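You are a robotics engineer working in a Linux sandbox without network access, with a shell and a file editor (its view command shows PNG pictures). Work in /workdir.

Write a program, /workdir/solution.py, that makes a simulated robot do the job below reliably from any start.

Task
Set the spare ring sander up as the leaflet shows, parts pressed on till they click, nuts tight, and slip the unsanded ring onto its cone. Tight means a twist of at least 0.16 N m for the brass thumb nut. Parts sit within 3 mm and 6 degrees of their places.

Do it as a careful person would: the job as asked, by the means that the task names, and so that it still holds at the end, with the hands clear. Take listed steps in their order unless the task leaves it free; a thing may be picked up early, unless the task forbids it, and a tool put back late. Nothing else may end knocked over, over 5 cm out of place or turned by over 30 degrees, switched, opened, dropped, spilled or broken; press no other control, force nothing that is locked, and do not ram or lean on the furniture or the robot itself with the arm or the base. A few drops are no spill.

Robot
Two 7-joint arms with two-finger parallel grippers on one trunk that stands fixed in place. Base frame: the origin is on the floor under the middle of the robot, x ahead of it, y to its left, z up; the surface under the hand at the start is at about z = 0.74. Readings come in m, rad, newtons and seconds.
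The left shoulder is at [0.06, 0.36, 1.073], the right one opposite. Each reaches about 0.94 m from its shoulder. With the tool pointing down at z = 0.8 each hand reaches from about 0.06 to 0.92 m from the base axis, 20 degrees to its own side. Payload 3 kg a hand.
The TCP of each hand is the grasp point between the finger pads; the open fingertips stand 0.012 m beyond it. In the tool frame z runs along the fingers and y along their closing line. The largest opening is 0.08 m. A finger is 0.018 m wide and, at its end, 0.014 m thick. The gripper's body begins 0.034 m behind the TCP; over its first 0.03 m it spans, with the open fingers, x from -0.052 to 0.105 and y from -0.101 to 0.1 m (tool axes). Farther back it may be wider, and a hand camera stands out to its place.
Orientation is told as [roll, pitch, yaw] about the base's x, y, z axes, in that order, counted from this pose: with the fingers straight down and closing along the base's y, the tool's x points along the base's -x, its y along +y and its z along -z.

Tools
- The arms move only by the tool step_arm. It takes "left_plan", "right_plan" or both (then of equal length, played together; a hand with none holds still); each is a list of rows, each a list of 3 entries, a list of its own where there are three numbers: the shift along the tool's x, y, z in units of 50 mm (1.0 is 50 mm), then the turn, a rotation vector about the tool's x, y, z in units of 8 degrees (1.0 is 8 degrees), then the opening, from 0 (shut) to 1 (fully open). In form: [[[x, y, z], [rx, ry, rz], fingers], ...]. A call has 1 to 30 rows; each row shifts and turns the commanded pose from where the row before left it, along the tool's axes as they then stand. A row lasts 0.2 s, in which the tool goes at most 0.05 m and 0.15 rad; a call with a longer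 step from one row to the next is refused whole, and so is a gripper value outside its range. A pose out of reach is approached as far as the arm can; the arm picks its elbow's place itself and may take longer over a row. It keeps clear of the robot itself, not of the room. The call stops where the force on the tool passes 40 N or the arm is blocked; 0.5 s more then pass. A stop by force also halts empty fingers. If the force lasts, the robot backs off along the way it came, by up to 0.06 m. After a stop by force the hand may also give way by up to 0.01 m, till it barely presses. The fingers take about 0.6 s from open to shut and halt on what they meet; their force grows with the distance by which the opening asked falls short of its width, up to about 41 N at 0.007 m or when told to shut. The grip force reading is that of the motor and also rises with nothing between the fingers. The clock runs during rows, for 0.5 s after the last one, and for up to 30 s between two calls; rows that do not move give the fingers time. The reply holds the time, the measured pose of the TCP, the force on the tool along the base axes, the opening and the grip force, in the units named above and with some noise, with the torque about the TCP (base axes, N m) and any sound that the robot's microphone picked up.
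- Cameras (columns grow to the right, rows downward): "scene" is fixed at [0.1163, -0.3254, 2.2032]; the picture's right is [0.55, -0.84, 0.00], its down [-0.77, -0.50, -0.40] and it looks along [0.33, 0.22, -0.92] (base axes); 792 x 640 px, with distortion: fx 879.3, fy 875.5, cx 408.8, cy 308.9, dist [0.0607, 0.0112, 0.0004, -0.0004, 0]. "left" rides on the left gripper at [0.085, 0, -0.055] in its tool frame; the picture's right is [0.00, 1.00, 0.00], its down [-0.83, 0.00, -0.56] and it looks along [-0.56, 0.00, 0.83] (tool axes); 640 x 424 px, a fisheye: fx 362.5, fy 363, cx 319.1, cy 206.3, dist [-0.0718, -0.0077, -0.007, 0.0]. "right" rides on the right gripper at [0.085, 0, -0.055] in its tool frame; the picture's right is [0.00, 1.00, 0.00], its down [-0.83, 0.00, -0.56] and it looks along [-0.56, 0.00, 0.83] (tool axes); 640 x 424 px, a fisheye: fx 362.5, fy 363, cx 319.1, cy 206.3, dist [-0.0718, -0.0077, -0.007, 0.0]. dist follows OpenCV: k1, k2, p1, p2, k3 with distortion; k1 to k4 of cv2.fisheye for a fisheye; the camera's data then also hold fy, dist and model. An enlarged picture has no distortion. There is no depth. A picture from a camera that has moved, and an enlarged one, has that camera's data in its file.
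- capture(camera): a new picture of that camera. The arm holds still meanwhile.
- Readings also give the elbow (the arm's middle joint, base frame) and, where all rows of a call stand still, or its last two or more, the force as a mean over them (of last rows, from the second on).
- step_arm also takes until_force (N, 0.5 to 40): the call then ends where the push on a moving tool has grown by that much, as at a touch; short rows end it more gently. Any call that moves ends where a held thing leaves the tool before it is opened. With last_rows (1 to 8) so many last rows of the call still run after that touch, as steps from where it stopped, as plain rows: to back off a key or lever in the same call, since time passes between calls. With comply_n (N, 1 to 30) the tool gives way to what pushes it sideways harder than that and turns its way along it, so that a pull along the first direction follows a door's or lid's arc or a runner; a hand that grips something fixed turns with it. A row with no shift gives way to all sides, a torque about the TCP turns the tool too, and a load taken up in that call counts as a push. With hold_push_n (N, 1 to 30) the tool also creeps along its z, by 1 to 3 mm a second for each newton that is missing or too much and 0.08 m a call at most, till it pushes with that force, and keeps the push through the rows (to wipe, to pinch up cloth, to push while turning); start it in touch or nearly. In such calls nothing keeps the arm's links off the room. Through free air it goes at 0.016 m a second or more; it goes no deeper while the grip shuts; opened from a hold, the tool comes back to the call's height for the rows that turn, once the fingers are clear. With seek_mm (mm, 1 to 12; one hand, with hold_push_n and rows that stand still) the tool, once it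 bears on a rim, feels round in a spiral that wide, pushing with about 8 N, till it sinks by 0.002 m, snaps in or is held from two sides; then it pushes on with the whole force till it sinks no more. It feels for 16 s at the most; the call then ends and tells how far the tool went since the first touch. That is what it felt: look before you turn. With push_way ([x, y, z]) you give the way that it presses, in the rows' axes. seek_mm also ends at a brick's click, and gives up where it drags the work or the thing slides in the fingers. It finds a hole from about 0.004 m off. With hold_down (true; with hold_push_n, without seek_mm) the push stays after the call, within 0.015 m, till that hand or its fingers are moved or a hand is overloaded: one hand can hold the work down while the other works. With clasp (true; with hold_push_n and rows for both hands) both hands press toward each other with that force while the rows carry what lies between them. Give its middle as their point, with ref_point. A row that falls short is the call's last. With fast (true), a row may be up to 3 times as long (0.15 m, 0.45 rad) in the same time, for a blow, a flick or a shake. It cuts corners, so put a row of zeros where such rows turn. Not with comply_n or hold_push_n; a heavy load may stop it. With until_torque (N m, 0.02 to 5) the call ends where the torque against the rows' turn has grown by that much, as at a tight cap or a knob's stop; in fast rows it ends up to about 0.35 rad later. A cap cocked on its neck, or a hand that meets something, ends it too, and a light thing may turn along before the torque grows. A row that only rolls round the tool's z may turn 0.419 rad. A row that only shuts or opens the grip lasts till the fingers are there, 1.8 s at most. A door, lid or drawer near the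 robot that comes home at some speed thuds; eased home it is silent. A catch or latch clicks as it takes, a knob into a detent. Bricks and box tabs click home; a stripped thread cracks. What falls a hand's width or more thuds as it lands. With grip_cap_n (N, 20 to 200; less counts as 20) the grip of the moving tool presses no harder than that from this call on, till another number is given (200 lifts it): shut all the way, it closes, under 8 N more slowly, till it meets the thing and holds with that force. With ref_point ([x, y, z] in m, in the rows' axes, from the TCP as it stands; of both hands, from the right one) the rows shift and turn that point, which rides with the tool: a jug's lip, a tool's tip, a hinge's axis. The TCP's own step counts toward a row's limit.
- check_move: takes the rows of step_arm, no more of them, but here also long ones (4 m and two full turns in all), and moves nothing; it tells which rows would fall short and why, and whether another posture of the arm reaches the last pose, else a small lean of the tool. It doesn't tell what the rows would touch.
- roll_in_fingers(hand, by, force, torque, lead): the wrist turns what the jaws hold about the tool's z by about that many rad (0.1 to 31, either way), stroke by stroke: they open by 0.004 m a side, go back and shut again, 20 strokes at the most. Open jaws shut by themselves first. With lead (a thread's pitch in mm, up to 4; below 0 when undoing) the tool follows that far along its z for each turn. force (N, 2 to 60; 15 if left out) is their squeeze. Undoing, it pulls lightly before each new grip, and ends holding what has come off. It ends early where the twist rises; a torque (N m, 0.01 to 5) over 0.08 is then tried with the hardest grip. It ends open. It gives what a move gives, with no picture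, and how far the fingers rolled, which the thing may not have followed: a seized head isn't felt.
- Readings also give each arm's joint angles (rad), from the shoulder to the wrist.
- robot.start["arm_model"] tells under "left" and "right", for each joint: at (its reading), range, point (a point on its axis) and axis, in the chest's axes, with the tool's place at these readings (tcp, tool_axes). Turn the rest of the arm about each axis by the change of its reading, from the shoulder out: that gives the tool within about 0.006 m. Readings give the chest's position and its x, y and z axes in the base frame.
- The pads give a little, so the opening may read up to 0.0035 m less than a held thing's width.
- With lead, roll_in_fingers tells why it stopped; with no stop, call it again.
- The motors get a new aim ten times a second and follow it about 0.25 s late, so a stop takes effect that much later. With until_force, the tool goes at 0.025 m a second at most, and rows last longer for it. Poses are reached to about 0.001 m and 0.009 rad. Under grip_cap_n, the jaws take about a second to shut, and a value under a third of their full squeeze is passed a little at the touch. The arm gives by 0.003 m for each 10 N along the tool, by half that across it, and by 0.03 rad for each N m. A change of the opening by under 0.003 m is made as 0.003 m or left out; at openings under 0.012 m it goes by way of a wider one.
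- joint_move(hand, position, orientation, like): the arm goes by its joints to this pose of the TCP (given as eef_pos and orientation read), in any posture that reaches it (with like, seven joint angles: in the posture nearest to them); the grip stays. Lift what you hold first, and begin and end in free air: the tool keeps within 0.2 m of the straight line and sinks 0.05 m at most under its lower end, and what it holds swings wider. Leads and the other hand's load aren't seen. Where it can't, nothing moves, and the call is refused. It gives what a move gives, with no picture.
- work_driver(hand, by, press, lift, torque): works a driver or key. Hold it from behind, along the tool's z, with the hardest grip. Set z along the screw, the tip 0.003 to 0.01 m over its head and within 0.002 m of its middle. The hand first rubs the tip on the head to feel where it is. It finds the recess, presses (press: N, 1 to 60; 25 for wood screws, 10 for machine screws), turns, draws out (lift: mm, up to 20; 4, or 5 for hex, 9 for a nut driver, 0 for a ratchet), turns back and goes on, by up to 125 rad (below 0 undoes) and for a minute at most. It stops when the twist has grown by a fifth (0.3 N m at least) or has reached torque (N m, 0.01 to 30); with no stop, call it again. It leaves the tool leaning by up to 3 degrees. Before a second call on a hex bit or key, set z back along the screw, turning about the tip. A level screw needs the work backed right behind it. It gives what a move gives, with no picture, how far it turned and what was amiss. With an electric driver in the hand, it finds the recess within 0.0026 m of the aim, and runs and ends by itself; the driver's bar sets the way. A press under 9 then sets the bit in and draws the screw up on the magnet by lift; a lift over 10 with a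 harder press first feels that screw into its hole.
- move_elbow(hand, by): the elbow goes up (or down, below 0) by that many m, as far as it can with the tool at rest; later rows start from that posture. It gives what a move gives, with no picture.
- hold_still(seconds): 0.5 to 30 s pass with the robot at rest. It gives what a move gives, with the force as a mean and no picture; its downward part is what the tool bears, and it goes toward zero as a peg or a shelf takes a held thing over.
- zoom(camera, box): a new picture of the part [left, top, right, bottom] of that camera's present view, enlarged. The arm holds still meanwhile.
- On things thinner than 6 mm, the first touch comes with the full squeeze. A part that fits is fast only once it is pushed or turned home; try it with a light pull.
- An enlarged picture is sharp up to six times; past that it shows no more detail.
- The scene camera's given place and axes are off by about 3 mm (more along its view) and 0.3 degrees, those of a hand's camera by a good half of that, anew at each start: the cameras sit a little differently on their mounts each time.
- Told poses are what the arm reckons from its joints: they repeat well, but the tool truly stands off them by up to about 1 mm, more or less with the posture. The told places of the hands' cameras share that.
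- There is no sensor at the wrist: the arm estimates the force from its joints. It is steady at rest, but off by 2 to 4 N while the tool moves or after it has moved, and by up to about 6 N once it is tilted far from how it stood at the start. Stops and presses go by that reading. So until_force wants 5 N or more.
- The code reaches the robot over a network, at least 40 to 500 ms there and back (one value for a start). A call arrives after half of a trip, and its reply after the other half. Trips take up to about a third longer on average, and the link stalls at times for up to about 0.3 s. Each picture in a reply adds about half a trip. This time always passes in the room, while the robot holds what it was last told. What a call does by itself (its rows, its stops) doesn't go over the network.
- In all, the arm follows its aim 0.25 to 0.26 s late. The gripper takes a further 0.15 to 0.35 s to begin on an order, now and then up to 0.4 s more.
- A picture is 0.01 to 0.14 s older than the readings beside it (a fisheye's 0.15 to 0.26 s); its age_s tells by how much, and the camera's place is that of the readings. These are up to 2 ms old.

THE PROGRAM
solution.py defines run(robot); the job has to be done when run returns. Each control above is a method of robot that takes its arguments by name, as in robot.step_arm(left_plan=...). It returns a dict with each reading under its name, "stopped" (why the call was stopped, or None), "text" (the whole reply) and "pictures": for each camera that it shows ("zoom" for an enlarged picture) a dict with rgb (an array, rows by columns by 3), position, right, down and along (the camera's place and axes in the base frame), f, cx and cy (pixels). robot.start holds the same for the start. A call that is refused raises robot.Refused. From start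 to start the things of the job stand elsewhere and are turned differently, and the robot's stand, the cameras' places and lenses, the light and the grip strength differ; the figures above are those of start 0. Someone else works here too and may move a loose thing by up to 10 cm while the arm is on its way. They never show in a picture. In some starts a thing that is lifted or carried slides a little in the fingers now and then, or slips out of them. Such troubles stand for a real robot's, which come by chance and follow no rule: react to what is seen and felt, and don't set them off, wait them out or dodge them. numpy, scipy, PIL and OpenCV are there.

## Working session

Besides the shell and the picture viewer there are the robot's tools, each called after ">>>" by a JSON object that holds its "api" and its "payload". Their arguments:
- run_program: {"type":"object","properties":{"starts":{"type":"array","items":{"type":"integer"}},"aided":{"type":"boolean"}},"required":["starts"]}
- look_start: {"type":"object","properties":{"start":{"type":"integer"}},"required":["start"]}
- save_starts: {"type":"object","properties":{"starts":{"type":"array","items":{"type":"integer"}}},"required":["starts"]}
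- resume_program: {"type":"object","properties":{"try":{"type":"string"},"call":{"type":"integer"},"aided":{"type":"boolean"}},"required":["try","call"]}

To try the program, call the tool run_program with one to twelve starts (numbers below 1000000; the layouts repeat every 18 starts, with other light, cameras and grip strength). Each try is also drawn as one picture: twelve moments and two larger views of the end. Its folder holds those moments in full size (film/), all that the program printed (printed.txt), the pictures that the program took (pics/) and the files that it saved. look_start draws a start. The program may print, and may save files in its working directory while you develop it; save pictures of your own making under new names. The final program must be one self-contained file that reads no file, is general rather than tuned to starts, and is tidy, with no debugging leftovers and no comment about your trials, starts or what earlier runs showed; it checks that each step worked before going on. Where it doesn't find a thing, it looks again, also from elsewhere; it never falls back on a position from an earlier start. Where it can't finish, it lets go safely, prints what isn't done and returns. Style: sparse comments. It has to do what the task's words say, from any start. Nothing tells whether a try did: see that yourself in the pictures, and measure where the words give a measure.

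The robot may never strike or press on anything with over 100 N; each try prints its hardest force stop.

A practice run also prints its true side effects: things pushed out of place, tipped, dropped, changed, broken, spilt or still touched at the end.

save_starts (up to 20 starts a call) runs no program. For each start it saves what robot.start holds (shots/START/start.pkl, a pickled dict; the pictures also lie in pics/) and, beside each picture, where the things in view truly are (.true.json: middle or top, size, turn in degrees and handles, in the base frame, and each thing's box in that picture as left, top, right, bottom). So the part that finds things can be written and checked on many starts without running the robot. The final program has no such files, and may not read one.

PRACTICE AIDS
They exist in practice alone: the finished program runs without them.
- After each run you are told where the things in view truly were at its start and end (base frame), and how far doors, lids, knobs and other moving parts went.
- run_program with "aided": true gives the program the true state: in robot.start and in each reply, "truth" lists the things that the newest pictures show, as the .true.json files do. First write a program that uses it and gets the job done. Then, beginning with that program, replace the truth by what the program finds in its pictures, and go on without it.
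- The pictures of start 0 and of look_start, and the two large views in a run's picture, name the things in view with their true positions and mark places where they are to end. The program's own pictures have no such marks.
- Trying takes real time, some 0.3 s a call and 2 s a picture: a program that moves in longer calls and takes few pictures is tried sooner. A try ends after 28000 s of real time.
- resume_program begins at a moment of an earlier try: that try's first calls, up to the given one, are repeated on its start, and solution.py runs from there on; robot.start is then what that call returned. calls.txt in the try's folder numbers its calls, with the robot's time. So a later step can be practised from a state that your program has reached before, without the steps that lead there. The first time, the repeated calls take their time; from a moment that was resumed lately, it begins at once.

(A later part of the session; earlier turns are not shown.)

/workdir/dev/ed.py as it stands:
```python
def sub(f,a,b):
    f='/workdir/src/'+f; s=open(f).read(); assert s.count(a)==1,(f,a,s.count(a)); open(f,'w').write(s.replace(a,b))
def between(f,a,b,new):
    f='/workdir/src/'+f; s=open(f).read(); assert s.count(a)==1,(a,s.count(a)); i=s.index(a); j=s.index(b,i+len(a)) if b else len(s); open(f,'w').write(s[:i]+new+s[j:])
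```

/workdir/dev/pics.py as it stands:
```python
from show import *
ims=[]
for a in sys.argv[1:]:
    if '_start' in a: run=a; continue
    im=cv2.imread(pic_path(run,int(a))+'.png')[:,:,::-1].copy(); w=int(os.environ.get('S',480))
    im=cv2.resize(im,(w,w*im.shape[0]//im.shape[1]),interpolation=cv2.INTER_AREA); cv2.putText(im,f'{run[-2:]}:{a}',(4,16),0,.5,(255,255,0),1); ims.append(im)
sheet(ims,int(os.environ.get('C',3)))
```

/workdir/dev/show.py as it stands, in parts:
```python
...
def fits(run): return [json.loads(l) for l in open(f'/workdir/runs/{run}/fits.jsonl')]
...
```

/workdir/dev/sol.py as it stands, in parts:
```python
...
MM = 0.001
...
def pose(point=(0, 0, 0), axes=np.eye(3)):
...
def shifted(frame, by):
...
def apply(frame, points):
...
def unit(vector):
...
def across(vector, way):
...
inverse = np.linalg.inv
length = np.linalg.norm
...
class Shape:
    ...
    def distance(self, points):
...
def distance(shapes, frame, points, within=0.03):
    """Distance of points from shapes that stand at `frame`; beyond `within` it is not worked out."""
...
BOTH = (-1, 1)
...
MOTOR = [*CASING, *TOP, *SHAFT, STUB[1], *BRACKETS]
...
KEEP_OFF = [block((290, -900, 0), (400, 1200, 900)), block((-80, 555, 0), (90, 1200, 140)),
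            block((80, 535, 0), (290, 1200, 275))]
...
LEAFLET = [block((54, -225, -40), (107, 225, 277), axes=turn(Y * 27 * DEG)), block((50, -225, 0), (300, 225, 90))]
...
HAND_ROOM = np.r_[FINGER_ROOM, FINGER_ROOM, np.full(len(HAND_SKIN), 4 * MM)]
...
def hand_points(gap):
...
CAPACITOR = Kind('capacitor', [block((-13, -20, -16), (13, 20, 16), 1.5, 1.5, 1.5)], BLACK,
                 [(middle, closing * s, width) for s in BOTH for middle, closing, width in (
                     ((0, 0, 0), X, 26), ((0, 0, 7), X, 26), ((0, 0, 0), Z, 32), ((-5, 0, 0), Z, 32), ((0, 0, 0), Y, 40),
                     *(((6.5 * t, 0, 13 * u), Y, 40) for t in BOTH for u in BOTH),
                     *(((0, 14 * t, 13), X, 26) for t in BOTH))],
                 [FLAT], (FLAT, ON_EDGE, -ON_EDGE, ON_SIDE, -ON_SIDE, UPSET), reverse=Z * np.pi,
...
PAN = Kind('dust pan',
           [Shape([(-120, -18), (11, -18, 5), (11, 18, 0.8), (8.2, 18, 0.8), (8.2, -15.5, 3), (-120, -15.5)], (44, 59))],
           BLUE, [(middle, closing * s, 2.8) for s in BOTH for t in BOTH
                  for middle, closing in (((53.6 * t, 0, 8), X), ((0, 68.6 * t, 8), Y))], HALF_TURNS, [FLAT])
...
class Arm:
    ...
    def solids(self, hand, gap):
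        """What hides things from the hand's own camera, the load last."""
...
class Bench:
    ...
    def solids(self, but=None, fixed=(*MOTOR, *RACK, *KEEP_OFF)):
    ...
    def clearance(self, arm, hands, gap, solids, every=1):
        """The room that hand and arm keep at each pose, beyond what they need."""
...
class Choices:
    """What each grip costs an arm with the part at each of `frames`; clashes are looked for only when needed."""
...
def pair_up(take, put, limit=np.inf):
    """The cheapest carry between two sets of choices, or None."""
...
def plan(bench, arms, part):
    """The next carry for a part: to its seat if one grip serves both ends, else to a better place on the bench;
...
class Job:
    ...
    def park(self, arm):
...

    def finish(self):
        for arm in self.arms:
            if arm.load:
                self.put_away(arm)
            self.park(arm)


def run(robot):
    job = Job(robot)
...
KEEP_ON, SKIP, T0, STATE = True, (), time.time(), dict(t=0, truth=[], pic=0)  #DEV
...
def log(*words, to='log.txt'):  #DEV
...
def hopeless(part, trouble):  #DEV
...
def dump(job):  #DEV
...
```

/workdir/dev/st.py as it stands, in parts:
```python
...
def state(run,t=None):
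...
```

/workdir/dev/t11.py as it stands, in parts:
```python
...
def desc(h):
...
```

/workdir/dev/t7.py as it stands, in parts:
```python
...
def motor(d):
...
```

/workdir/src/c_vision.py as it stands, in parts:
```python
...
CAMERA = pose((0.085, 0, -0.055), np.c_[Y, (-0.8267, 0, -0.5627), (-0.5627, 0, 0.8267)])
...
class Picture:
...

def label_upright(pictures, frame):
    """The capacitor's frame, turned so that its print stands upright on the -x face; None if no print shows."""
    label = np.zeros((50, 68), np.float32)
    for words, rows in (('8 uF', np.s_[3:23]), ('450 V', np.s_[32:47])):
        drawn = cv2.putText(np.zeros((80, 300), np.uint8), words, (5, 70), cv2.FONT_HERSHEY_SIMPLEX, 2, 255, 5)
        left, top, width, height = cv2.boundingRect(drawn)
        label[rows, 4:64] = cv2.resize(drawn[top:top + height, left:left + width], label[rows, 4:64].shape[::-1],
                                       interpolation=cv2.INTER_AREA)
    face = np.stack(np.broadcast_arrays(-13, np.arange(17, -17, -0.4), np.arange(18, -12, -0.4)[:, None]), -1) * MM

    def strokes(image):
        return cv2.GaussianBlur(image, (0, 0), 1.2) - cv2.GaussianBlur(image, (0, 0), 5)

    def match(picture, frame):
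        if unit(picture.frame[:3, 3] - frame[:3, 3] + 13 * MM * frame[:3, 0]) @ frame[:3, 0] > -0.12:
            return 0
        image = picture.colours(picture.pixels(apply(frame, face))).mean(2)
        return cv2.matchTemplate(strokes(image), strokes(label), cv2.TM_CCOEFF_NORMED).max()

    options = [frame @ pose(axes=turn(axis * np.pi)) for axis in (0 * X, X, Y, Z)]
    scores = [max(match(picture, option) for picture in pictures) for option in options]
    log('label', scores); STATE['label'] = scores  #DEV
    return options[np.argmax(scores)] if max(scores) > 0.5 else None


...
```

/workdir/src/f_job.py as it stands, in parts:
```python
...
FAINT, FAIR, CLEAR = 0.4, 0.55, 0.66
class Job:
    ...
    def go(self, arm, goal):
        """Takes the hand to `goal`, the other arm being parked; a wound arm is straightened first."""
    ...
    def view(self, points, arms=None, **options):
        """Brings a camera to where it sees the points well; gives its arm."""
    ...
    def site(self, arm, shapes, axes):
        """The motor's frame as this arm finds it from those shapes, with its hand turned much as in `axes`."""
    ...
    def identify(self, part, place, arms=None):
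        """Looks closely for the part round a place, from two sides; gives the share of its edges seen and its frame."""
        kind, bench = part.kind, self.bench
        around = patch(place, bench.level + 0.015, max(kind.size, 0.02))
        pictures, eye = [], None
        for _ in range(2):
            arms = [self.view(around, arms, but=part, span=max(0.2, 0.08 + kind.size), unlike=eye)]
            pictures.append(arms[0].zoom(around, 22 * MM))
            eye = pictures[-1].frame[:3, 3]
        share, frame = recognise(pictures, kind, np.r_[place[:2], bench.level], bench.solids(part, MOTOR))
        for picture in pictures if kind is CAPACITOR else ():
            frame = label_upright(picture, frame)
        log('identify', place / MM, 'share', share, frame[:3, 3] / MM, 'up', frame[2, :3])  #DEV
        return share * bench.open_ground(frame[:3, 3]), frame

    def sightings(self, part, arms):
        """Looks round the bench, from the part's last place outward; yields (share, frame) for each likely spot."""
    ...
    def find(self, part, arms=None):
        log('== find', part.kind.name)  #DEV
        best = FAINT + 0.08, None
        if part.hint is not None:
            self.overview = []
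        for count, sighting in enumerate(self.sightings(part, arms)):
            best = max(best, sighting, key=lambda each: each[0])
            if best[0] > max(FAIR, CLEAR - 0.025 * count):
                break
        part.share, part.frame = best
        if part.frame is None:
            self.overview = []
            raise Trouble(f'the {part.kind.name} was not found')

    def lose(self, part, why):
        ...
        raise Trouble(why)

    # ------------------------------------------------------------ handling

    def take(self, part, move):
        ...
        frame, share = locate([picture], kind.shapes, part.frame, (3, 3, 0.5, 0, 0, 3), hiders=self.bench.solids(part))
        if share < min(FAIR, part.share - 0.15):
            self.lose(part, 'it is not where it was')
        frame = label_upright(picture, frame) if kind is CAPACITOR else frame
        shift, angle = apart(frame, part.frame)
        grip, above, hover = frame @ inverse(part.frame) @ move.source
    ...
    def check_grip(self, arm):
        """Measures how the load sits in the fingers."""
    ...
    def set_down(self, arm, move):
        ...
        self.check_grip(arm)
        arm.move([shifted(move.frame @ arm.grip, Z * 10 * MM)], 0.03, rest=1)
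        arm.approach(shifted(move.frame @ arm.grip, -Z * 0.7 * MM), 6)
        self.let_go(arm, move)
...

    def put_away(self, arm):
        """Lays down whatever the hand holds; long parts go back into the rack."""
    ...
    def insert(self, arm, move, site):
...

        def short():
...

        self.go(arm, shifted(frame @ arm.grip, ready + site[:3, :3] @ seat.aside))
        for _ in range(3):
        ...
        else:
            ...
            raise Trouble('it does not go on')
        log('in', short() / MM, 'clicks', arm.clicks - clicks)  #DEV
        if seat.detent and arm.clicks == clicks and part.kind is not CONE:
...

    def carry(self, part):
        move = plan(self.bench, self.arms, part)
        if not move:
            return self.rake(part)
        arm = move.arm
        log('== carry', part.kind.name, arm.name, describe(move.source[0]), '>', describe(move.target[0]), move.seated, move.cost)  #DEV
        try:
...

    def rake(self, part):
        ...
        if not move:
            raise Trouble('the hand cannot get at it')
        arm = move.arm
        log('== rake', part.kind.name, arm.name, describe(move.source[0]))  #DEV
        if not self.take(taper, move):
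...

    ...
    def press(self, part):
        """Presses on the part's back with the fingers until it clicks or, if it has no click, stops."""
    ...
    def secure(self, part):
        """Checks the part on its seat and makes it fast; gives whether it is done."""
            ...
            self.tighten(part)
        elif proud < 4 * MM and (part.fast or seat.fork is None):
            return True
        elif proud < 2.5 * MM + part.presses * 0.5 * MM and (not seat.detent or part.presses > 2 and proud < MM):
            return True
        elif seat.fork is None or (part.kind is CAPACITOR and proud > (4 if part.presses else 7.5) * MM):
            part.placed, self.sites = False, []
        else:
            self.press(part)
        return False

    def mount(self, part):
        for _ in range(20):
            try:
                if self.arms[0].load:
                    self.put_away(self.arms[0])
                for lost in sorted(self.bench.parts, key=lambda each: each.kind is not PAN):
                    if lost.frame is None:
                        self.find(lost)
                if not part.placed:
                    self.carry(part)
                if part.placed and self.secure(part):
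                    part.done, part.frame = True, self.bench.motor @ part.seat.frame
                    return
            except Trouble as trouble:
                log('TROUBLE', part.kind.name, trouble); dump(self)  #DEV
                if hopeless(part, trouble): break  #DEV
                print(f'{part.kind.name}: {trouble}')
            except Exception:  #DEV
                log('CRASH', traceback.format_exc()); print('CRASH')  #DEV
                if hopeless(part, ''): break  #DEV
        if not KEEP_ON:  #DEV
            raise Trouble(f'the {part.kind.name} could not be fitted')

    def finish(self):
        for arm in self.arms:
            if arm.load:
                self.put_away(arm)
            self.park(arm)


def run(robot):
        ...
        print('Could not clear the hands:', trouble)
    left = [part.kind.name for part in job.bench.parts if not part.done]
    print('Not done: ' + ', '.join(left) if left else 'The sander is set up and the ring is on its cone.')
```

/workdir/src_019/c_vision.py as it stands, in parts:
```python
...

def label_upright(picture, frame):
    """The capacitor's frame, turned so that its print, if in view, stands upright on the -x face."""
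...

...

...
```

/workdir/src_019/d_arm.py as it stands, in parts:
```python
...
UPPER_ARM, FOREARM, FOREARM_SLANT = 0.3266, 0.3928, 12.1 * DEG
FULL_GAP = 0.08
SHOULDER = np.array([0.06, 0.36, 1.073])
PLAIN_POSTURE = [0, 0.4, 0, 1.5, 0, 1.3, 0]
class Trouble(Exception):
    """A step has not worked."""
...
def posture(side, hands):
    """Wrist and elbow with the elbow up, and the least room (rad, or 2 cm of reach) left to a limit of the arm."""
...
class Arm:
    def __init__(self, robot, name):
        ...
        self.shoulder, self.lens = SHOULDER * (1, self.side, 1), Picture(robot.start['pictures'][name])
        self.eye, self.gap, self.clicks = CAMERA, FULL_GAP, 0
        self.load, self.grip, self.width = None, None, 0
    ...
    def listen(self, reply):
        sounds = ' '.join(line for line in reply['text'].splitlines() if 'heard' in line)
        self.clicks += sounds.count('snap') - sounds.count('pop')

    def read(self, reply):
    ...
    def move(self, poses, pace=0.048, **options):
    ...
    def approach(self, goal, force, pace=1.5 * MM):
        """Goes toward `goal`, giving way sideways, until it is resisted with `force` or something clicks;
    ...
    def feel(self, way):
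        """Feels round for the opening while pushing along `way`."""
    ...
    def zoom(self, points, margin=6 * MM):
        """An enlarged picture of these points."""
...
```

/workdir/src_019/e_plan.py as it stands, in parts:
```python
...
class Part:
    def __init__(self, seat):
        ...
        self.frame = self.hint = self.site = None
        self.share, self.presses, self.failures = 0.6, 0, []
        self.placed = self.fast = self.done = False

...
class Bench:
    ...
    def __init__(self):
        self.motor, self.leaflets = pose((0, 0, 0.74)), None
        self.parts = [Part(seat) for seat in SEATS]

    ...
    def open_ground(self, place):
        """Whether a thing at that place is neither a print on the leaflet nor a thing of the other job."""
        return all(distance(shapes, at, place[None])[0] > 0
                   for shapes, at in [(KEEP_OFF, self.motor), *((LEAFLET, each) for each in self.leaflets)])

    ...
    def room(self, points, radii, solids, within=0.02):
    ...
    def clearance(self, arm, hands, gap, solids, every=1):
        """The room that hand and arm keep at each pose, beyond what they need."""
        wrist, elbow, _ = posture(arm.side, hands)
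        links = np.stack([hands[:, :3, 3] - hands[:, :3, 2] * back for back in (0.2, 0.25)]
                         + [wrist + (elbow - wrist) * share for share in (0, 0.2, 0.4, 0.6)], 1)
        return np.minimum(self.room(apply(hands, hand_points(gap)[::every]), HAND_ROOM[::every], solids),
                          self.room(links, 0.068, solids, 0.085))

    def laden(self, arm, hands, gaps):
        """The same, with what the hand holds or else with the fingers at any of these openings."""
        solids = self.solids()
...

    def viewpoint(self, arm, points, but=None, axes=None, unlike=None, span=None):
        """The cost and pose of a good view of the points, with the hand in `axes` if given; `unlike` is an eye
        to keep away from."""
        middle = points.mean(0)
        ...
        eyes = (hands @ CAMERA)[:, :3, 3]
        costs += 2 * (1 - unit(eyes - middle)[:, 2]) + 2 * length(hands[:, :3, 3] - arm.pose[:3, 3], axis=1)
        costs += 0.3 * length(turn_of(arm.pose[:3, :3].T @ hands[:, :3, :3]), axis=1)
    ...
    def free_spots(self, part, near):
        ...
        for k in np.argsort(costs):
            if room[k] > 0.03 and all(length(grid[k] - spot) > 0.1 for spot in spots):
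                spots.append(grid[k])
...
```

View /workdir/start0/pics/000_scene.png

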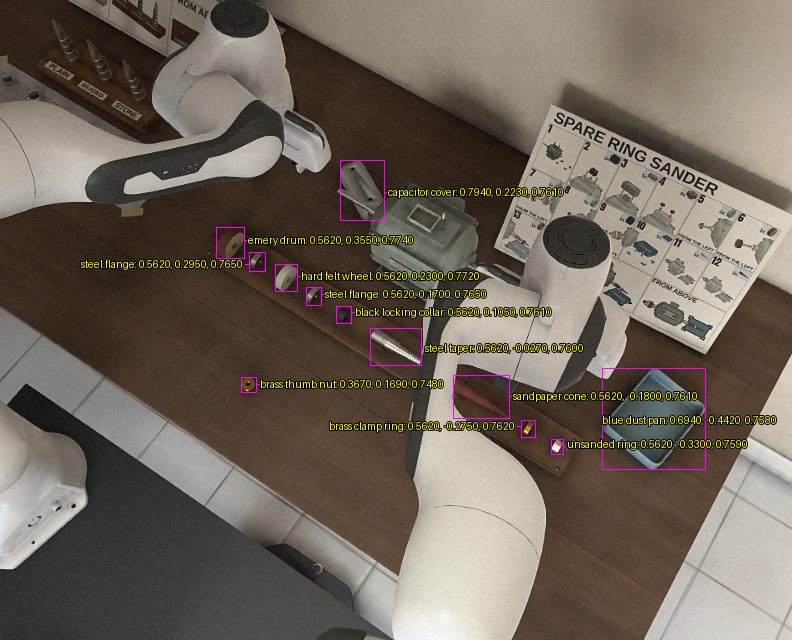

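```bash
cd /workdir/dev; cat > e60.py <<'E'
from ed import *
# forearm plate
between('e_plan.py',"        wrist, elbow, _ = posture(arm.side, hands)\n        links","\n    def laden",'''        wrist, elbow, _ = posture(arm.side, hands)
        place, way = hands[:, :3, 3], hands[:, :3, 2]
        inward = arm.side * unit(np.cross(way, place - wrist))
        links = [place - way * 0.2, place - way * 0.25,
                 *(wrist + (elbow - wrist) * share + inward * aside for share, aside, _ in FOREARM_BALLS)]
        return np.minimum(self.room(apply(hands, hand_points(gap)[::every]), HAND_ROOM[::every], solids),
                          self.room(np.stack(links, 1), np.r_[0.068, 0.068, FOREARM_BALLS[:, 2]], solids, 0.085))
''')
sub('d_arm.py',"FULL_GAP = 0.08\n",'''# Balls that cover the forearm: share of the way from wrist to elbow, offset toward the other arm, radius.
FOREARM_BALLS = np.array([*((share, 0, 0.068) for share in (0, 0.2, 0.4, 0.6)),
                          (0, 0.08, 0.06), (0.15, 0.085, 0.045), (0.3, 0.08, 0.045)])
FULL_GAP = 0.08
''')
# label
sub('c_vision.py',"if max(scores) > 0.5 else None","if max(scores) > 0.35 else None")
sub('c_vision.py',"def label_upright(pictures, frame):","def label_upright(picture, frame):")
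sub('c_vision.py',"    def match(picture, frame):","    def match(frame):")
sub('c_vision.py',"    scores = [max(match(picture, option) for picture in pictures) for option in options]","    scores = [match(option) for option in options]")
sub('f_job.py','''        for picture in pictures if kind is CAPACITOR else ():
            frame = label_upright(picture, frame)
''','')
sub('f_job.py','''        frame = label_upright(picture, frame) if kind is CAPACITOR else frame
''','')
sub('f_job.py',"        if share < min(FAIR, part.share - 0.15):","        if share < FAINT:")
sub('e_plan.py',"        self.share, self.presses, self.failures = 0.6, 0, []\n        self.placed = self.fast = self.done = False","        self.presses, self.failures = 0, []\n        self.read = self.placed = self.fast = self.done = False")
sub('e_plan.py',"def viewpoint(self, arm, points, but=None, axes=None, unlike=None, span=None):","def viewpoint(self, arm, points, but=None, axes=None, unlike=None, span=None, side=Z):")
sub('e_plan.py','''        """The cost and pose of a good view of the points, with the hand in `axes` if given; `unlike` is an eye
        to keep away from."""''','''        """The cost and pose of a good view of the points from `side`, with the hand in `axes` if given; `unlike`
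        is an eye to keep away from."""''')
sub('e_plan.py',"costs += 2 * (1 - unit(eyes - middle)[:, 2]) + 2","costs += 2 * (1 - unit(eyes - middle) @ side) + 2")
between('f_job.py',"        best = FAINT + 0.08, None\n","    # ------------------------------------------------------------ handling",'''        best = 0.5, None
        if part.hint is not None:
            self.overview = []
        for count, sighting in enumerate(self.sightings(part, arms)):
            best = max(best, sighting, key=lambda each: each[0])
            if best[0] > max(0.6, 0.72 - 0.02 * count):
                break
        part.frame, part.read = best[1], False
        if part.frame is None:
            self.overview = []
            raise Trouble(f'the {part.kind.name} was not found')

    def read_label(self, part):
        """Looks for the print on the capacitor's broad sides, which tells its top from its foot."""
        points = part.points()
        faces = sorted((part.frame[:3, 0] * s for s in BOTH), key=lambda face: face[0] - face[2])
        for face in faces:
            if face[2] > -0.5 and not part.read:
                with suppress(NoWay):
                    frame = label_upright(self.view(points, but=part, side=2 * unit(face + Z)).zoom(points), part.frame)
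                    if frame is not None:
                        part.frame, part.read, part.placed = frame, True, part.placed and frame[2, 2] > 0

    def lose(self, part, why):
        part.hint, part.frame, part.placed = part.frame[:3, 3], None, False
        raise Trouble(why)

''')
# leaflet / other job margin
sub('e_plan.py','''        return all(distance(shapes, at, place[None])[0] > 0
                   for shapes, at in [(KEEP_OFF, self.motor), *((LEAFLET, each) for each in self.leaflets)])''','''        return distance(KEEP_OFF, self.motor, place[None])[0] > 0.015 and all(
            distance(LEAFLET, frame, place[None])[0] > 0 for frame in self.leaflets)''')
# set down
sub('e_plan.py',"        self.motor, self.leaflets = pose((0, 0, 0.74)), None\n","        self.motor, self.leaflets, self.bumps = pose((0, 0, 0.74)), None, []\n")
sub('e_plan.py',"all(length(grid[k] - spot) > 0.1 for spot in spots):","all(length((grid[k] - spot)[:2]) > 0.1 for spot in spots + self.bumps):")
sub('f_job.py','''        arm.move([shifted(move.frame @ arm.grip, Z * 10 * MM)], 0.03, rest=1)
''','''        if arm.approach(shifted(move.frame @ arm.grip, Z * 10 * MM), 10, 5 * MM) > 3 * MM:
            self.bench.bumps.append(move.frame[:3, 3])
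            arm.move(move.target[-1:], 0.01, rest=1)
            raise Trouble('something is in the way')
''')
sub('f_job.py','''        if not move:
            raise Trouble('the hand cannot get at it')
        arm = move.arm
        log('== rake\'''','''        if not move:
            self.lose(part, 'the hand cannot get at it')
        arm = move.arm
        log('== rake\'''')
# clicks and pops
sub('d_arm.py',"        self.eye, self.gap, self.clicks = CAMERA, FULL_GAP, 0","        self.eye, self.gap, self.clicks, self.pops = CAMERA, FULL_GAP, 0, 0")
sub('d_arm.py',"        self.clicks += sounds.count('snap') - sounds.count('pop')","        self.clicks += sounds.count('snap')\n        self.pops += sounds.count('pop')")
between('f_job.py',"        self.go(arm, shifted(frame @ arm.grip, ready + site","        log('in', short()",'''        def follow_slide():
            """Looks whether the part has slid in the fingers and, if it is not home, makes up for that."""
            before = arm.pose @ inverse(arm.grip)
            self.check_grip(arm)
            slide = across((arm.pose @ inverse(arm.grip) - before)[:3, 3], way)
            if length(slide) > MM and short() > enough and arm.clicks == clicks:
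                log('slid', slide / MM)  #DEV
                arm.move([shifted(arm.aim, -slide)], MM, rest=1)

        self.go(arm, shifted(frame @ arm.grip, ready + site[:3, :3] @ seat.aside))
        for _ in range(3):
            self.check_grip(arm)
            home = frame @ arm.grip
            arm.move(shifted(home, np.array([ready, way * (seat.depth + 4 * MM)])), 0.01, rest=1)
            entered = arm.approach(shifted(home, way * max(seat.depth - 5 * MM, -MM)), 8, MM) < 2.5 * MM
            for attempt in range(3):
                if (entered or attempt) and short() > 0 and arm.clicks == clicks:
                    arm.approach(shifted(arm.aim, -way * (short() + 1.5 * MM)), 10, 2.5 * MM)
                follow_slide()
                past_rim = attempt or short() < seat.depth - 3 * MM
                if attempt == 2 or arm.clicks > clicks or (past_rim and short() < enough):
                    break
                arm.feel(-way)
                log('felt', short() / MM, (arm.pose - home)[:3, 3] / MM)  #DEV
            if short() < enough or arm.clicks > clicks:
                break
            arm.move([shifted(arm.aim, ready - way * short())], 4 * MM, rest=1)
        else:
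            self.sites = []
            raise Trouble('it does not go on')
''')
between('f_job.py',"        elif proud < 4 * MM and (part.fast","    def finish",'''        elif proud < 4 * MM and (part.fast or seat.fork is None):
            return True
        elif seat.fork is None or part.kind is CAPACITOR and (proud > (4 if part.presses else 7.5) * MM or part.presses > 2):
            part.placed, part.read, self.sites = False, False, []
        elif proud < 2.5 * MM + part.presses * 0.5 * MM and (not seat.detent or part.presses > 2 and proud < MM):
            return True
        else:
            self.press(part)
        return False

    def sprung(self):
        """The parts that have clicked, if one of them has been heard to come loose since."""
        clicked = [part for part in self.bench.parts if part.fast and part.seat.detent]
        return clicked if sum(arm.clicks - arm.pops for arm in self.arms) < len(clicked) else []

    def mount(self, part):
        for _ in range(30):
            try:
                if self.arms[0].load:
                    self.put_away(self.arms[0])
                for lost in sorted(self.bench.parts, key=lambda each: each.kind is not PAN):
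                    if lost.frame is None:
                        self.find(lost)
                if part.kind is CAPACITOR and not part.fast:
                    self.read_label(part)
                if not part.placed:
                    self.carry(part)
                elif self.secure(part):
                    part.done, part.frame = True, self.bench.motor @ part.seat.frame
                    for loose in self.sprung()[::-1] * 2:
                        if self.sprung():
                            with suppress(NoWay):
                                self.press(loose)
                    return
            except Trouble as trouble:
                log('TROUBLE', part.kind.name, trouble); dump(self)  #DEV
                if hopeless(part, trouble): break  #DEV
                print(f'{part.kind.name}: {trouble}')
            except Exception:  #DEV
                log('CRASH', traceback.format_exc()); print('CRASH')  #DEV
                if hopeless(part, ''): break  #DEV
        if not KEEP_ON:  #DEV
            raise Trouble(f'the {part.kind.name} could not be fitted')

''')
sub('f_job.py',"    left = [part.kind.name for part in job.bench.parts if not part.done]\n","    left = [part.kind.name for part in job.bench.parts if not part.done]\n    left += ['a click fit that came loose'] * bool(job.sprung())\n")
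E
python e60.py; grep -n "\.share" ../src/*.py *.py | grep -v "^e[0-9]" | head; cat st.py; cat t11.py; cat t44.py; ls ../runs/019_start45/*.pkl ../runs/019_start50/*.pkl
```

```text
sol.py:946:        self.share, self.presses, self.failures = 0.6, 0, []
sol.py:1459:        part.share, part.frame = best
sol.py:1477:        if share < min(FAIR, part.share - 0.15):
from t11 import *
def state(run,t=None):
    fs=sorted(glob.glob(f'/workdir/runs/{run}/state*.pkl'),key=lambda f:int(os.path.basename(f)[5:-4]))
    d=pickle.load(open(fs[-1] if t is None else f'/workdir/runs/{run}/state{t}.pkl','rb'))
    b=Bench(); b.motor=d['motor']; b.leaflets=d['leaflets']
    for p,f in zip(b.parts,d['frames']): p.frame=f
    arms=[]
    for x in d['arms']:
        a=FA(x['side']); a.aim=x['aim']; a.gap=x['gap']; a.opening=x['opening']; a.load=None if x['load'] is None else b.parts[x['load']]; a.grip=x['grip']; a.width=x['width']; arms.append(a)
    return b,arms,d
from tool import *
import sol
NAMES={'black capacitor':CAPACITOR,'capacitor cover':COVER,'brass thumb nut':NUT,'blue dust pan':PAN}
class FA(Arm):
    def __init__(s,side): s.side=side; s.name='LR'[side<0]; s.aim=pose((.33,.56*side,1.12),DOWN); s.load=None; s.gap=s.opening=.08; s.shoulder=SHOULDER*(1,side,1)
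    pose=property(lambda s:s.aim,lambda s,v:setattr(s,'aim',v))
def alltruth(n):
    out=[]
    for cam in ('scene','left','right'):
        for t in json.load(open(f'/workdir/shots/{n}/pics/000_{cam}.true.json'))['things']:
            if not any(t['name']==o['name'] and length(np.subtract(t['centre'],o['centre']))<.005 for o in out): out.append(t)
    if n==2: out.append(dict(name='black capacitor',centre=[.879,.148,.753],yaw=YAW2))
    if n==17: out.append(dict(name='brass thumb nut',centre=[.804,.103,.748],yaw=0))
    return out
YAW2=175.4
LEAF={0:(.11,-.3),1:(.11,-.26),2:(.115,-.25),3:(.085,-.33),4:(.087,-.363),5:(.085,-.26),6:(.1,-.37),7:(.1,-.37),8:(.11,-.28),9:(.066,-.374),10:(.09,-.25),11:(.07,-.33),12:(.1,-.35),13:(.09,-.33),14:(.085,-.376),15:(.09,-.27),16:(.1,-.33),17:(.08,-.38)}
def world(n):
    b=Bench(); b.motor=Fof(n); b.leaflets=[b.motor@pose((*LEAF[n],0))]; ts=alltruth(n)
    for p in b.parts:
        if p.seat.pocket is not None: p.frame=b.motor@p.seat.pocket
        else:
            t=next((t for t in ts if NAMES.get(t['name']) is p.kind),None)
            if t is None: continue
            ts.remove(t); R=turn(Z*(t['yaw']+90)*DEG)
            if p.kind is CAPACITOR: R=turn(Z*(t['yaw']-90)*DEG)@turn(Y*np.pi/2)
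            p.frame=pose(t['centre'],R)
    return b
def desc(h):
    lean=swing(-Z,h[:3,2]); yaw=turn_of(turn(-lean)@h[:3,:3]@DOWN)[2]
    t=h[:3,:3].T@lean
    return f'{yaw/DEG:.0f}/{t[1]/DEG:.0f}'+(f'/{t[0]/DEG:.0f}' if abs(t[0])>.02 else '')
def rake(b,arms,p,noise=0):
    taper=b.parts[10]; m=rake_grip(b,arms,taper,p)
    if not m: raise Trouble('no rake')
    a=m.arm; s=f' RAKE {a.name}{desc(m.source[0])}'; home=taper.frame
    a.gap=a.opening=m.width+SPARE; b.route(a,m.source[-1]); a.pose=m.source[-1]; a.load=taper; a.grip=m.grip; a.width=a.opening=m.width; taper.frame=None
    for k in range(6):
        g,st=rake_stroke(b,a,a.grip,p)
        if not g: s+=' stuck'; break
        st=(*st[1:],st[0]); b.route(a,st[0]); a.pose=shifted(st[2],(st[0]-st[1])[:3,3])
        p.frame=pose(p.frame[:3,3]+st[3]+noise*RANDOM.normal(size=3)*(.006,.006,0),turn(Z*noise*RANDOM.normal()*.3)@p.frame[:3,:3])
        s+=f' {desc(st[1])}s{np.arccos(-(st[1]@inverse(a.grip))[2,2])/DEG:.0f}c{b.clearance(a,np.array(st[:3]),.023,b.solids(p)).min()*1000:.0f}@{np.round((p.frame-b.motor)[:2,3]*1000)}'
        pts=p.frame[:3,3]+np.vstack(circle((0,0,0),.06)); c,h=b.viewpoint(a,pts,but=p,span=.3); b.route(a,h); a.pose=h; s+=f'v{c:.1f}'
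        if plan(b,arms,p): break
    put=Choices(b,a,taper,home@TAPER.twins,held=True); m=pair_up(put,put); b.route(a,m.target[-1]); a.pose=m.target[-1]; a.load=None; taper.frame=home
    return s
if __name__=='__main__':
  for n in map(int,sys.argv[1:]):
    b=world(n); arms=[FA(1),FA(-1)]; out=[]; T0=time.time()
    for p in b.parts:
        if p.frame is None: out.append(p.kind.name+' unknown'); p.frame=b.motor@p.seat.frame; continue
        if os.environ.get('LOOSE') and p.seat.pocket is not None: p.frame=b.motor@p.seat.frame; continue
        s=p.kind.name.split()[-1]+':'; t0=time.time()
        try:
            for k in range(6):
                m=plan(b,arms,p)
                if not m: s+=rake(b,arms,p,float(os.environ.get('NOISE',0))); continue
                a=m.arm; arms.sort(key=lambda x:x is not a)
                s+=f' {a.name}{desc(m.source[0])}>{desc(m.target[0])}'+('' if m.seated else f'@{(m.frame-b.motor)[:2,3]*100}'.replace(' ',''))+f'({m.cost:.1f})'
                a.gap=a.opening=m.width+SPARE; b.route(a,m.source[-1]); a.pose=m.source[-1]; a.load=p; a.grip=m.grip; a.opening=m.width; p.frame=None
                b.route(a,shifted(m.target[0],p.seat.way*(p.seat.depth+.014)+p.seat.aside) if m.seated else m.target[-1])
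                a.load=None; a.pose=m.target[-1]; p.frame=m.frame if m.seated else p.kind.lying(m.frame,.74)
                if m.seated: break
            else: s+=' ENDLESS'
        except Trouble as e:
            s+=f' TROUBLE {e}'; p.frame=b.motor@p.seat.frame
            for a in arms: a.load=None; a.pose=pose((.33,.56*a.side,1.12),DOWN)
            b.parts[10].frame=b.motor@b.parts[10].seat.pocket
        if p.kind is NUT: p.frame=shifted(p.frame,-Z*.006)
        out.append(s+(f' [{time.time()-t0:.0f}s]' if time.time()-t0>4 else ''))
    print(n,f'{time.time()-T0:.0f}s',' | '.join(out),flush=True)
from drops import *
import t11
from t11 import FA,desc
from multiprocessing import Pool
R=records(); F=pickle.load(open('/tmp/rec.pkl','rb'))
def scene(k):
    d=R[k]; b=Bench(); b.motor=np.array(d['motor']); b.leaflets=[np.array(x) for x in d['leaflets']]; i=d['index']
    for j,p in enumerate(b.parts):
        p.placed=j<i; p.frame=b.motor@p.seat.frame if j<i else None if p.seat.pocket is None else b.motor@p.seat.pocket
    p=b.parts[i]; p.frame=F[k][0].copy(); return b,p
def one(k):
    b,p=scene(k); arms=[FA(1),FA(-1)]; t0=time.time()
    s=f"{k}:{p.kind.name.split()[-1][:5]} {' '.join('%d'%x for x in (p.frame-b.motor)[:3,3]*1000)} t{R[k]['true']['tilt']}:"; ok=0
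    try:
        for _ in range(7):
            m=plan(b,arms,p)
            if not m:
                if R[k]['index']>=10: raise Trouble('no grip')
                s+=' rake'+str(t11.rake(b,arms,p,0).count('@')); continue
            a=m.arm; arms.sort(key=lambda x:x is not a); s+=' carry'
            a.gap=a.opening=m.width+SPARE; b.route(a,m.source[-1]); a.pose=m.source[-1]; a.load=p; a.grip=m.grip; a.opening=m.width; p.frame=None
            b.route(a,shifted(m.target[0],p.seat.way*(p.seat.depth+.014)+p.seat.aside) if m.seated else m.target[-1])
            a.load=None; a.pose=m.target[-1]; p.frame=m.frame if m.seated else p.kind.lying(m.frame,b.level)
            if m.seated: ok=1; break
        else: s+=' ENDLESS'
    except Trouble as e: s+=f' TROUBLE {e}'
    return ok,R[k]['index'],s+(f' [{time.time()-t0:.0f}s]' if time.time()-t0>20 else '')
if __name__=='__main__':
    sel=[int(a) for a in sys.argv[1:]] or [k for k in range(len(R)) if k not in (31,73)]
    with Pool(2) as p: out=p.map(one,sel,1)
    print(sum(o[0] for o in out),len(out))
    print(' | '.join(o[2] for o in sorted(out) if not o[0] or not o[2].endswith(': carry')))
../runs/019_start45/state1059.pkl
../runs/019_start45/state1197.pkl
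../runs/019_start45/state1228.pkl
../runs/019_start45/state1267.pkl
../runs/019_start45/state200.pkl
../runs/019_start45/state288.pkl
../runs/019_start45/state822.pkl
../runs/019_start45/state841.pkl
../runs/019_start45/state868.pkl
../runs/019_start45/state873.pkl
../runs/019_start45/state890.pkl
../runs/019_start45/state894.pkl
../runs/019_start45/state898.pkl
../runs/019_start45/state928.pkl
../runs/019_start45/state933.pkl
../runs/019_start45/state938.pkl
../runs/019_start45/state943.pkl
../runs/019_start45/state948.pkl
../runs/019_start45/state953.pkl
../runs/019_start50/state1491.pkl
../runs/019_start50/state1498.pkl
../runs/019_start50/state918.pkl
```

```bash
cd /workdir/dev; export OMP_NUM_THREADS=1 OPENBLAS_NUM_THREADS=1; cat > e61.py <<'E'
from ed import *
between('f_job.py',"    def finish(self):\n","\n\ndef run",'''    def finish(self):
        for arm in self.arms:
            for _ in range(3):
                if arm.load:
                    with suppress(Trouble):
                        self.put_away(arm)
            self.park(arm)
''')
E
python e61.py; python build.py "KEEP_ON=False"; head -12 tool.py | cut -c1-160; ls -la sol.py; cat > t51.py <<'E'
from st import *
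b,arms,d=state('019_start45',822)
a=arms[0]; print(a.name, a.aim[:3,3], (b.parts[0].frame is not None))
h=a.aim[None]
print('clear',b.clearance(a,h,.033,b.solids(fixed=MOTOR)[:1])*1000)
wrist,elbow,_=posture(a.side,h); inward=a.side*unit(np.cross(h[:,:3,2],h[:,:3,3]-wrist))
for s,o,r in FOREARM_BALLS: print(s,o,r,(distance(MOTOR,b.motor,wrist+(elbow-wrist)*s+inward*o,0.2)-r)*1000)
for p in b.parts[:4]: print(p.kind.name, None if p.frame is None else (p.frame-b.motor)[:3,3]*1000)
E
python t51.py
```

```text
1844 lines
import sys, json, glob, os, time, pickle
import numpy as np, cv2
np.set_printoptions(precision=2, suppress=True, linewidth=170)
def build(parts='abcdefghz'):
    return ''.join(open(f).read() for f in sorted(glob.glob('/workdir/src/?_*.py')) if os.path.basename(f)[0] in parts)
open('/workdir/dev/sol.py','w').write(build())
sys.path.insert(0,'/workdir/dev')
from sol import *
def load(path, eye=None):
    if '*' in path: path=sorted(glob.glob(path))[0][:-4]
    d=json.load(open(path+'.json')); d['rgb']=cv2.imread(path+'.png')[:,:,::-1].copy()
    p=Picture(d); p.name=path.split('/')[-1]
-rw-r--r-- 1 agent agent 97912 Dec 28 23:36 sol.py
L [0.82 0.17 0.79] True
clear [-1.13]
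0.0 0.0 0.068 [49.49]
0.2 0.0 0.068 [84.14]
0.4 0.0 0.068 [132.]
0.6 0.0 0.068 [132.]
0.0 0.08 0.06 [-1.13]
0.15 0.085 0.045 [49.14]
0.3 0.08 0.045 [101.9]
capacitor [  0.   0. 178.]
capacitor cover [  0.   0. 183.]
thumb nut [  0.12  36.5  218.  ]
thumb nut [ 75.96 114.27   7.91]
```

```bash
cd /workdir/dev; export OMP_NUM_THREADS=1 OPENBLAS_NUM_THREADS=1; cat > t51.py <<'E'
from st import *
for t in (822,841,868,890,928,953):
    b,arms,d=state('019_start45',t)
    a=arms[0]; h=a.aim[None]
    wrist,elbow,_=posture(a.side,h); inward=a.side*unit(np.cross(h[:,:3,2],h[:,:3,3]-wrist))
    c=wrist+inward*.08
    print(t,a.name,desc(a.aim),(c-b.motor[:3,3])*1000,[round(float(distance(s,f,c,0.2)[0])*1000,1) for s,f in b.solids()[:5]])
E
python t51.py; grep -n "^150[0-9]\|^149[0-9]\|^148[0-9]" ../runs/019_start50/log.txt | cut -c1-200 | head -20
```

```text
822 L -154/-4 [[ -2.2   68.16 267.88]] [58.9, 200.0, 88.8, 67.0, 46.6]
841 L -154/-4/-1 [[ -3.43  70.54 264.72]] [57.5, 200.0, 87.5, 64.7, 45.0]
868 L -154/-4/-1 [[ -3.28  70.34 265.23]] [57.8, 200.0, 87.8, 65.1, 45.3]
890 L -154/-4/-1 [[ -2.58  70.64 264.01]] [56.9, 200.0, 87.0, 64.1, 44.4]
928 L -154/-5/-1 [[ -2.52  70.22 264.32]] [56.9, 200.0, 87.0, 64.2, 44.4]
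953 L -154/-6 [[ -3.17  70.13 264.36]] [57.0, 200.0, 87.0, 64.2, 44.4]
395:1481 push 19 F [0.50 -16.8 -0.80] went [0.00 0.50 0.10] aim [-1.83 12.5 -0.17]
396:1482 HEARD [heard: snap]
397:1482 push 23 F [1.50 -18.5 -0.50] went [-0.10 1.50 0.40] aim [-2.11 14.2 -0.65]
398:1487 fit steel taper [484] share 0.87 moved [-0.03 -0.35 1.53] [0.22 0.28 -0.00 0.00 -0.01 0.00] at [737.1 -168.0 828.3] 69.4
399:1487 proud 1.53 fast True
400:1487 == carry sandpaper cone right 90/5 > 90/5 True 0.52
401:1491 fit sandpaper cone [486] share 0.14 moved [-4.60 -1.84 0.00] [0.00 0.00 -1.35 0.00 -0.00 -0.00] at [557.6 -232.9 760.7] -0.99
402:1491 TROUBLE sandpaper cone it is not where it was
403:1491 == find sandpaper cone
404:1498 fit sandpaper cone [490 492] share 0.34 moved [1.71 -2.33 0.71] [-2.05 -4.82 -4.51 -0.00 0.00 0.00] at [586.3 -209.3 757.6] -10.7
405:1498 fit sandpaper cone [490 492] share 0.76 moved [1.38 -2.32 5.29] [1.70 4.49 3.16 -0.00 -0.00 -0.00] at [603.9 -211.8 754.7] -9.49
406:1498 fit sandpaper cone [490 492] share 0.75 moved [1.37 0.24 1.36] [3.10 10.3 3.18 -0.00 -0.00 -0.00] at [603.9 -211.8 754.7] -9.62
407:1498 fit sandpaper cone [490 492] share 0.26 moved [-0.49 3.31 -3.40] [-2.27 2.65 -7.98 -0.00 -0.00 0.00] at [584.1 -206.2 753.5] -7.72
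408:1498 fit sandpaper cone [490 492] share 0.23 moved [2.39 2.37 4.40] [-2.03 0.43 -4.07 -0.00 -0.00 0.00] at [592.1 -209.7 771.0] -10.6
409:1498 fit sandpaper cone [490 492] share 0.29 moved [2.16 0.21 -3.60] [-0.20 -0.84 -0.40 0.00 0.00 -0.00] at [591.9 -211.8 763.0] -0.46
410:1498 fit sandpaper cone [490 492] share 0.74 moved [16.7 -4.88 -2.24] [-0.50 -5.22 3.84 -0.00 -0.00 -0.00] at [603.9 -211.8 754.7] -9.13
411:1498 fit sandpaper cone [490 492] share 0.37 moved [-1.20 0.13 0.07] [0.00 0.00 0.25 0.00 0.01 0.00] at [602.7 -211.7 749.1] -9.62
412:1498 identify [601.8 -212.8 759.5] share 0.76 [602.7 -211.7 749.1] up [-0.99 0.01 -0.11]
413:1498 TROUBLE sandpaper cone the hand cannot get at it
414:1498 TROUBLE sandpaper cone the hand cannot get at it
```

```bash
cd /workdir/dev; export OMP_NUM_THREADS=1 OPENBLAS_NUM_THREADS=1; sed -i 's/(0, 0.08, 0.06), (0.15/(0, 0.08, 0.057), (0.15/' ../src/d_arm.py; python -c "import tool"; (LOOSE=1 python t11.py 0 1 2 3 4 5 6 7 8 > /tmp/a.txt &  LOOSE=1 python t11.py 9 10 11 12 13 14 15 16 17 > /tmp/b.txt; wait); cat /tmp/a.txt /tmp/b.txt | cut -c1-420
```

```text
0 10s capacitor: L-112/45>-60/-35@[-4.26.](2.1) L-150/-20>-90/-20(0.8) [6s] | cover: L-119/-5>-90/-5(0.1) | nut: L56/-0>0/-0(0.0) | nut: L-61/15>-150/15(0.2) | pan: R-9/-0>90/-0(0.5)
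1 7s capacitor: L-157/35>-150/35@[-4.41.](2.7) L-150/-25>-120/55@[-4.41.](2.0) R150/30>90/30(2.5) [4s] | cover: R-156/5>90/5(0.7) | nut: L178/30>150/30(1.5) | nut: R2/15>-75/15(0.7) | pan: R124/-0>90/-0(0.0)
2 30s capacitor: RAKE L90/35 -31/-48/22s19c2@[ 78. 127.]v1.5 -53/-41/8s15c6@[ 84. 206.]v1.2 L-5/-5>-30/-5@[-7.20.](0.1) L60/45>-90/-35@[-7.20.](2.1) L180/-0>-90/-0(0.8) [21s] | cover: L-107/-20>-90/-20(0.4) | nut: RAKE L90/35 -115/-37/-15s22c0@[-80. 161.]v1.0 L-42/-0>0/-0(0.0) [7s] | nut: L91/-0>0/-0(0.0) | pan: R77/-0>90/-0(0.5)
3 12s capacitor: L-86/-30>60/50@[-7.26.](1.9) L150/-30>-90/-30(2.0) [10s] | cover: L-142/-30>-90/-30(0.8) | nut: L173/35>-150/35(1.9) | nut: L8/20>165/20(0.4) | pan: R82/-0>90/-0(0.5)
4 9s capacitor: L-132/-30>-0/50@[-19.44.](1.9) L-90/30>90/30(1.8) [6s] | cover: L-33/-25>-90/-25(1.7) | nut: L166/30>-150/30(1.6) | nut: L52/20>165/20(0.4) | pan: R-5/-0>90/-0(0.5)
5 5s capacitor: L-154/-0>-0/-0@[-4.44.](0.0) L-90/50>180/-30@[-4.44.](2.6) L90/5>-90/5(0.0) | cover: L-120/-0>-90/-0(0.0) | nut: L-167/-0>0/-0(0.0) | nut: L-107/-0>0/-0(0.0) | pan: R-54/-0>90/-0(0.5)
6 16s capacitor: L-3/10>-60/10@[-34.8.](0.1) L-150/50>-150/-30@[-34.8.](2.7) L-60/30>90/30(1.3) [14s] | cover: L-16/-15>-90/-15(1.5) | nut: L0/10>-150/10(0.1) | nut: L47/5>165/5(0.0) | pan: R77/-0>90/-0(0.5)
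7 13s capacitor: L116/50>-120/-30@[-7.23.](1.9) L-30/20>90/20(1.2) [11s] | cover: L40/-0>-90/-0(0.0) | nut: L44/-0>0/-0(0.0) | nut: L-28/-0>0/-0(0.3) | pan: R16/-0>90/-0(0.5)
8 37s capacitor: RAKE L90/35 -58/-48/2s7c8@[ 11. 164.]v2.5 28/-18/4s37c16@[-65. 188.]v1.1 L-32/-10>180/-10@[-34.11.](0.1) L-90/50>-150/-30@[-34.11.](1.9) L-60/30>90/30(1.3) [35s] | cover: L-39/-20>-90/-20(0.8) | nut: L-155/-0>0/-0(0.0) | nut: L-15/10>-150/10(0.1) | pan: R24/-0>90/-0(0.5)
9 21s capacitor: L-72/-20>-60/60@[-10.44.](4.3) L30/-0>-90/-0(0.0) | cover: L-71/-0>-90/-0(0.0) | nut: L-18/15>-150/15(0.2) | nut: RAKE L90/35 -25/-27/13s30c3@[ 93. 157.]v1.3 L-128/-5>-150/-5(1.1) [19s] | pan: R15/-0>90/-0(0.5)
10 39s capacitor: RAKE L90/35 -44/-60/26s23c4@[101. 130.]v1.3 -62/-50/-4s6c13@[ 21. 129.]v1.6 45/-7/15s49c14@[-57. 148.]v1.0 R166/30>-60/30@[-34.8.](1.4) L-150/50>-150/-30@[-34.8.](2.8) L120/-15>-90/-15(1.4) [28s] | cover: L41/-10>-90/-10(0.1) | nut: L91/40>-150/40(1.8) | nut: RAKE L90/35 -33/-36/-26s29c2@[-119. -114.]v1.2 L165/15>165/15(0.2) [7s] | pan: R-7/-0>90/-0(0.5)
11 18s capacitor: RAKE L90/35 72/-6/4s49c16@[-55. 138.]v1.0 L-19/-5>180/-5@[-34.2.](1.7) L0/50>-150/-30@[-34.2.](1.9) L-60/30>90/30(1.0) [16s] | cover: L-5/-0>-90/-0(0.0) | nut: L0/15>-150/15(0.2) | nut: L-85/-0>0/-0(0.0) | pan: R-19/0>-0/0(0.5)
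12 13s capacitor: L-14/-0>-0/-0@[-7.44.](0.0) L-90/50>180/-30@[-7.44.](2.6) L90/-10>-90/-10(1.3) [7s] | cover: L-89/-10>-90/-10(0.1) | nut: L-58/-25>-75/-25(2.0) | nut: L-33/15>165/15(0.2) | pan: R-51/-0>90/-0(0.5)
13 17s capacitor: L38/-0>180/-0@[-4.29.](0.0) L90/50>-150/-30@[-4.29.](1.9) L-60/35>90/35(1.6) [6s] | cover: L-166/25>90/25(1.9) [7s] | nut: L-166/-0>0/-0(0.0) | nut: R155/45>120/45(2.4) | pan: R80/-0>90/-0(0.0)
14 17s capacitor: L-118/-0>-150/-0@[-4.29.](0.0) L-60/-30>90/50@[-4.29.](1.9) L180/5>-90/5(0.1) [4s] | cover: RAKE L90/35 -63/-51/-13s12c14@[ 88. 144.]v1.2 25/-31/4s24c9@[  8. 140.]v1.4 63/-4/5s51c15@[-72. 135.]v1.0 -158/-23/-12s33c8@[-76. 215.]v1.1 L-72/-0>-90/-0(0.0) [12s] | nut: L-173/-0>0/-0(0.0) | nut: L-49/15>-150/15(0.2) | pan: R65/-0>90/-0(0.5)
15 19s capacitor: L-105/50>-120/-30@[-28.44.](2.8) L-30/35>90/35(1.3) [5s] | cover: L-68/-0>-90/-0(0.0) | nut: L-126/-0>0/-0(0.0) | nut: RAKE L90/35 -81/-39s16c6@[ 88. 196.]v1.1 L-137/-0>0/-0(0.0) [13s] | pan: R100/-0>90/-0(0.5)
16 7s capacitor: L29/45>-150/-35@[-28.44.](2.1) L-60/35>90/35(1.6) [5s] | cover: L45/-10>-90/-10(0.1) | nut: L-11/-0>0/-0(0.0) | nut: L-92/-5>-45/-5(0.0) | pan: R-43/-0>90/-0(0.5)
17 6s capacitor: R157/55>120/-25@[-31.26.](3.2) R-150/-0>90/-0(0.0) | cover: L24/-0>-90/-0(0.5) | nut: L-32/5>-150/5(0.0) | nut: L-150/10>165/10(1.1) | pan: R88/-0>90/-0(0.5)
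```

```bash
cd /workdir/dev; export OMP_NUM_THREADS=1 OPENBLAS_NUM_THREADS=1; cat > t52.py <<'E'
from st import *
b,arms,d=state('019_start50',1498)
fs=[json.loads(l) for l in open('../runs/019_start50/fits.jsonl')]
f=max((j for j in fs if j['name']=='sandpaper cone' and j['pics']==[490,492]),key=lambda j:j['share'])
p=b.parts[11]; p.frame=np.array(f['frame']); print(p.frame[:3,3],p.frame[:3,2])
for q in b.parts[:11]: q.placed=True
print([round(float(distance(s,fr,p.points()).min())*1000,1) for s,fr in b.solids(p)])
m=plan(b,arms,p); print(m and (m.arm.name,desc(m.source[0]),desc(m.target[0]),m.seated,m.cost))
for a in arms:
    t=Choices(b,a,p,p.frame@p.kind.twins); print(np.isfinite(t.costs).sum()); m=pair_up(t,t); print(m and (desc(m.source[0]),m.cost))
E
python t52.py; python pics.py 019_start50 490 492 >/dev/null
```

```text
[ 0.6  -0.21  0.75] [ 0.96 -0.23 -0.19]
[-2.6, 30.0, 30.0, 30.0, 30.0, 30.0, 30.0, 30.0, 30.0, 30.0, 30.0, 24.8, 30.0, 30.0, 30.0]
('R', '166/-6', '90/5', True, np.float64(0.4868531249493856))
1574
('-14/6', np.float64(0.24400951879301797))
1309
('-14/1', np.float64(0.213338770457976))
```

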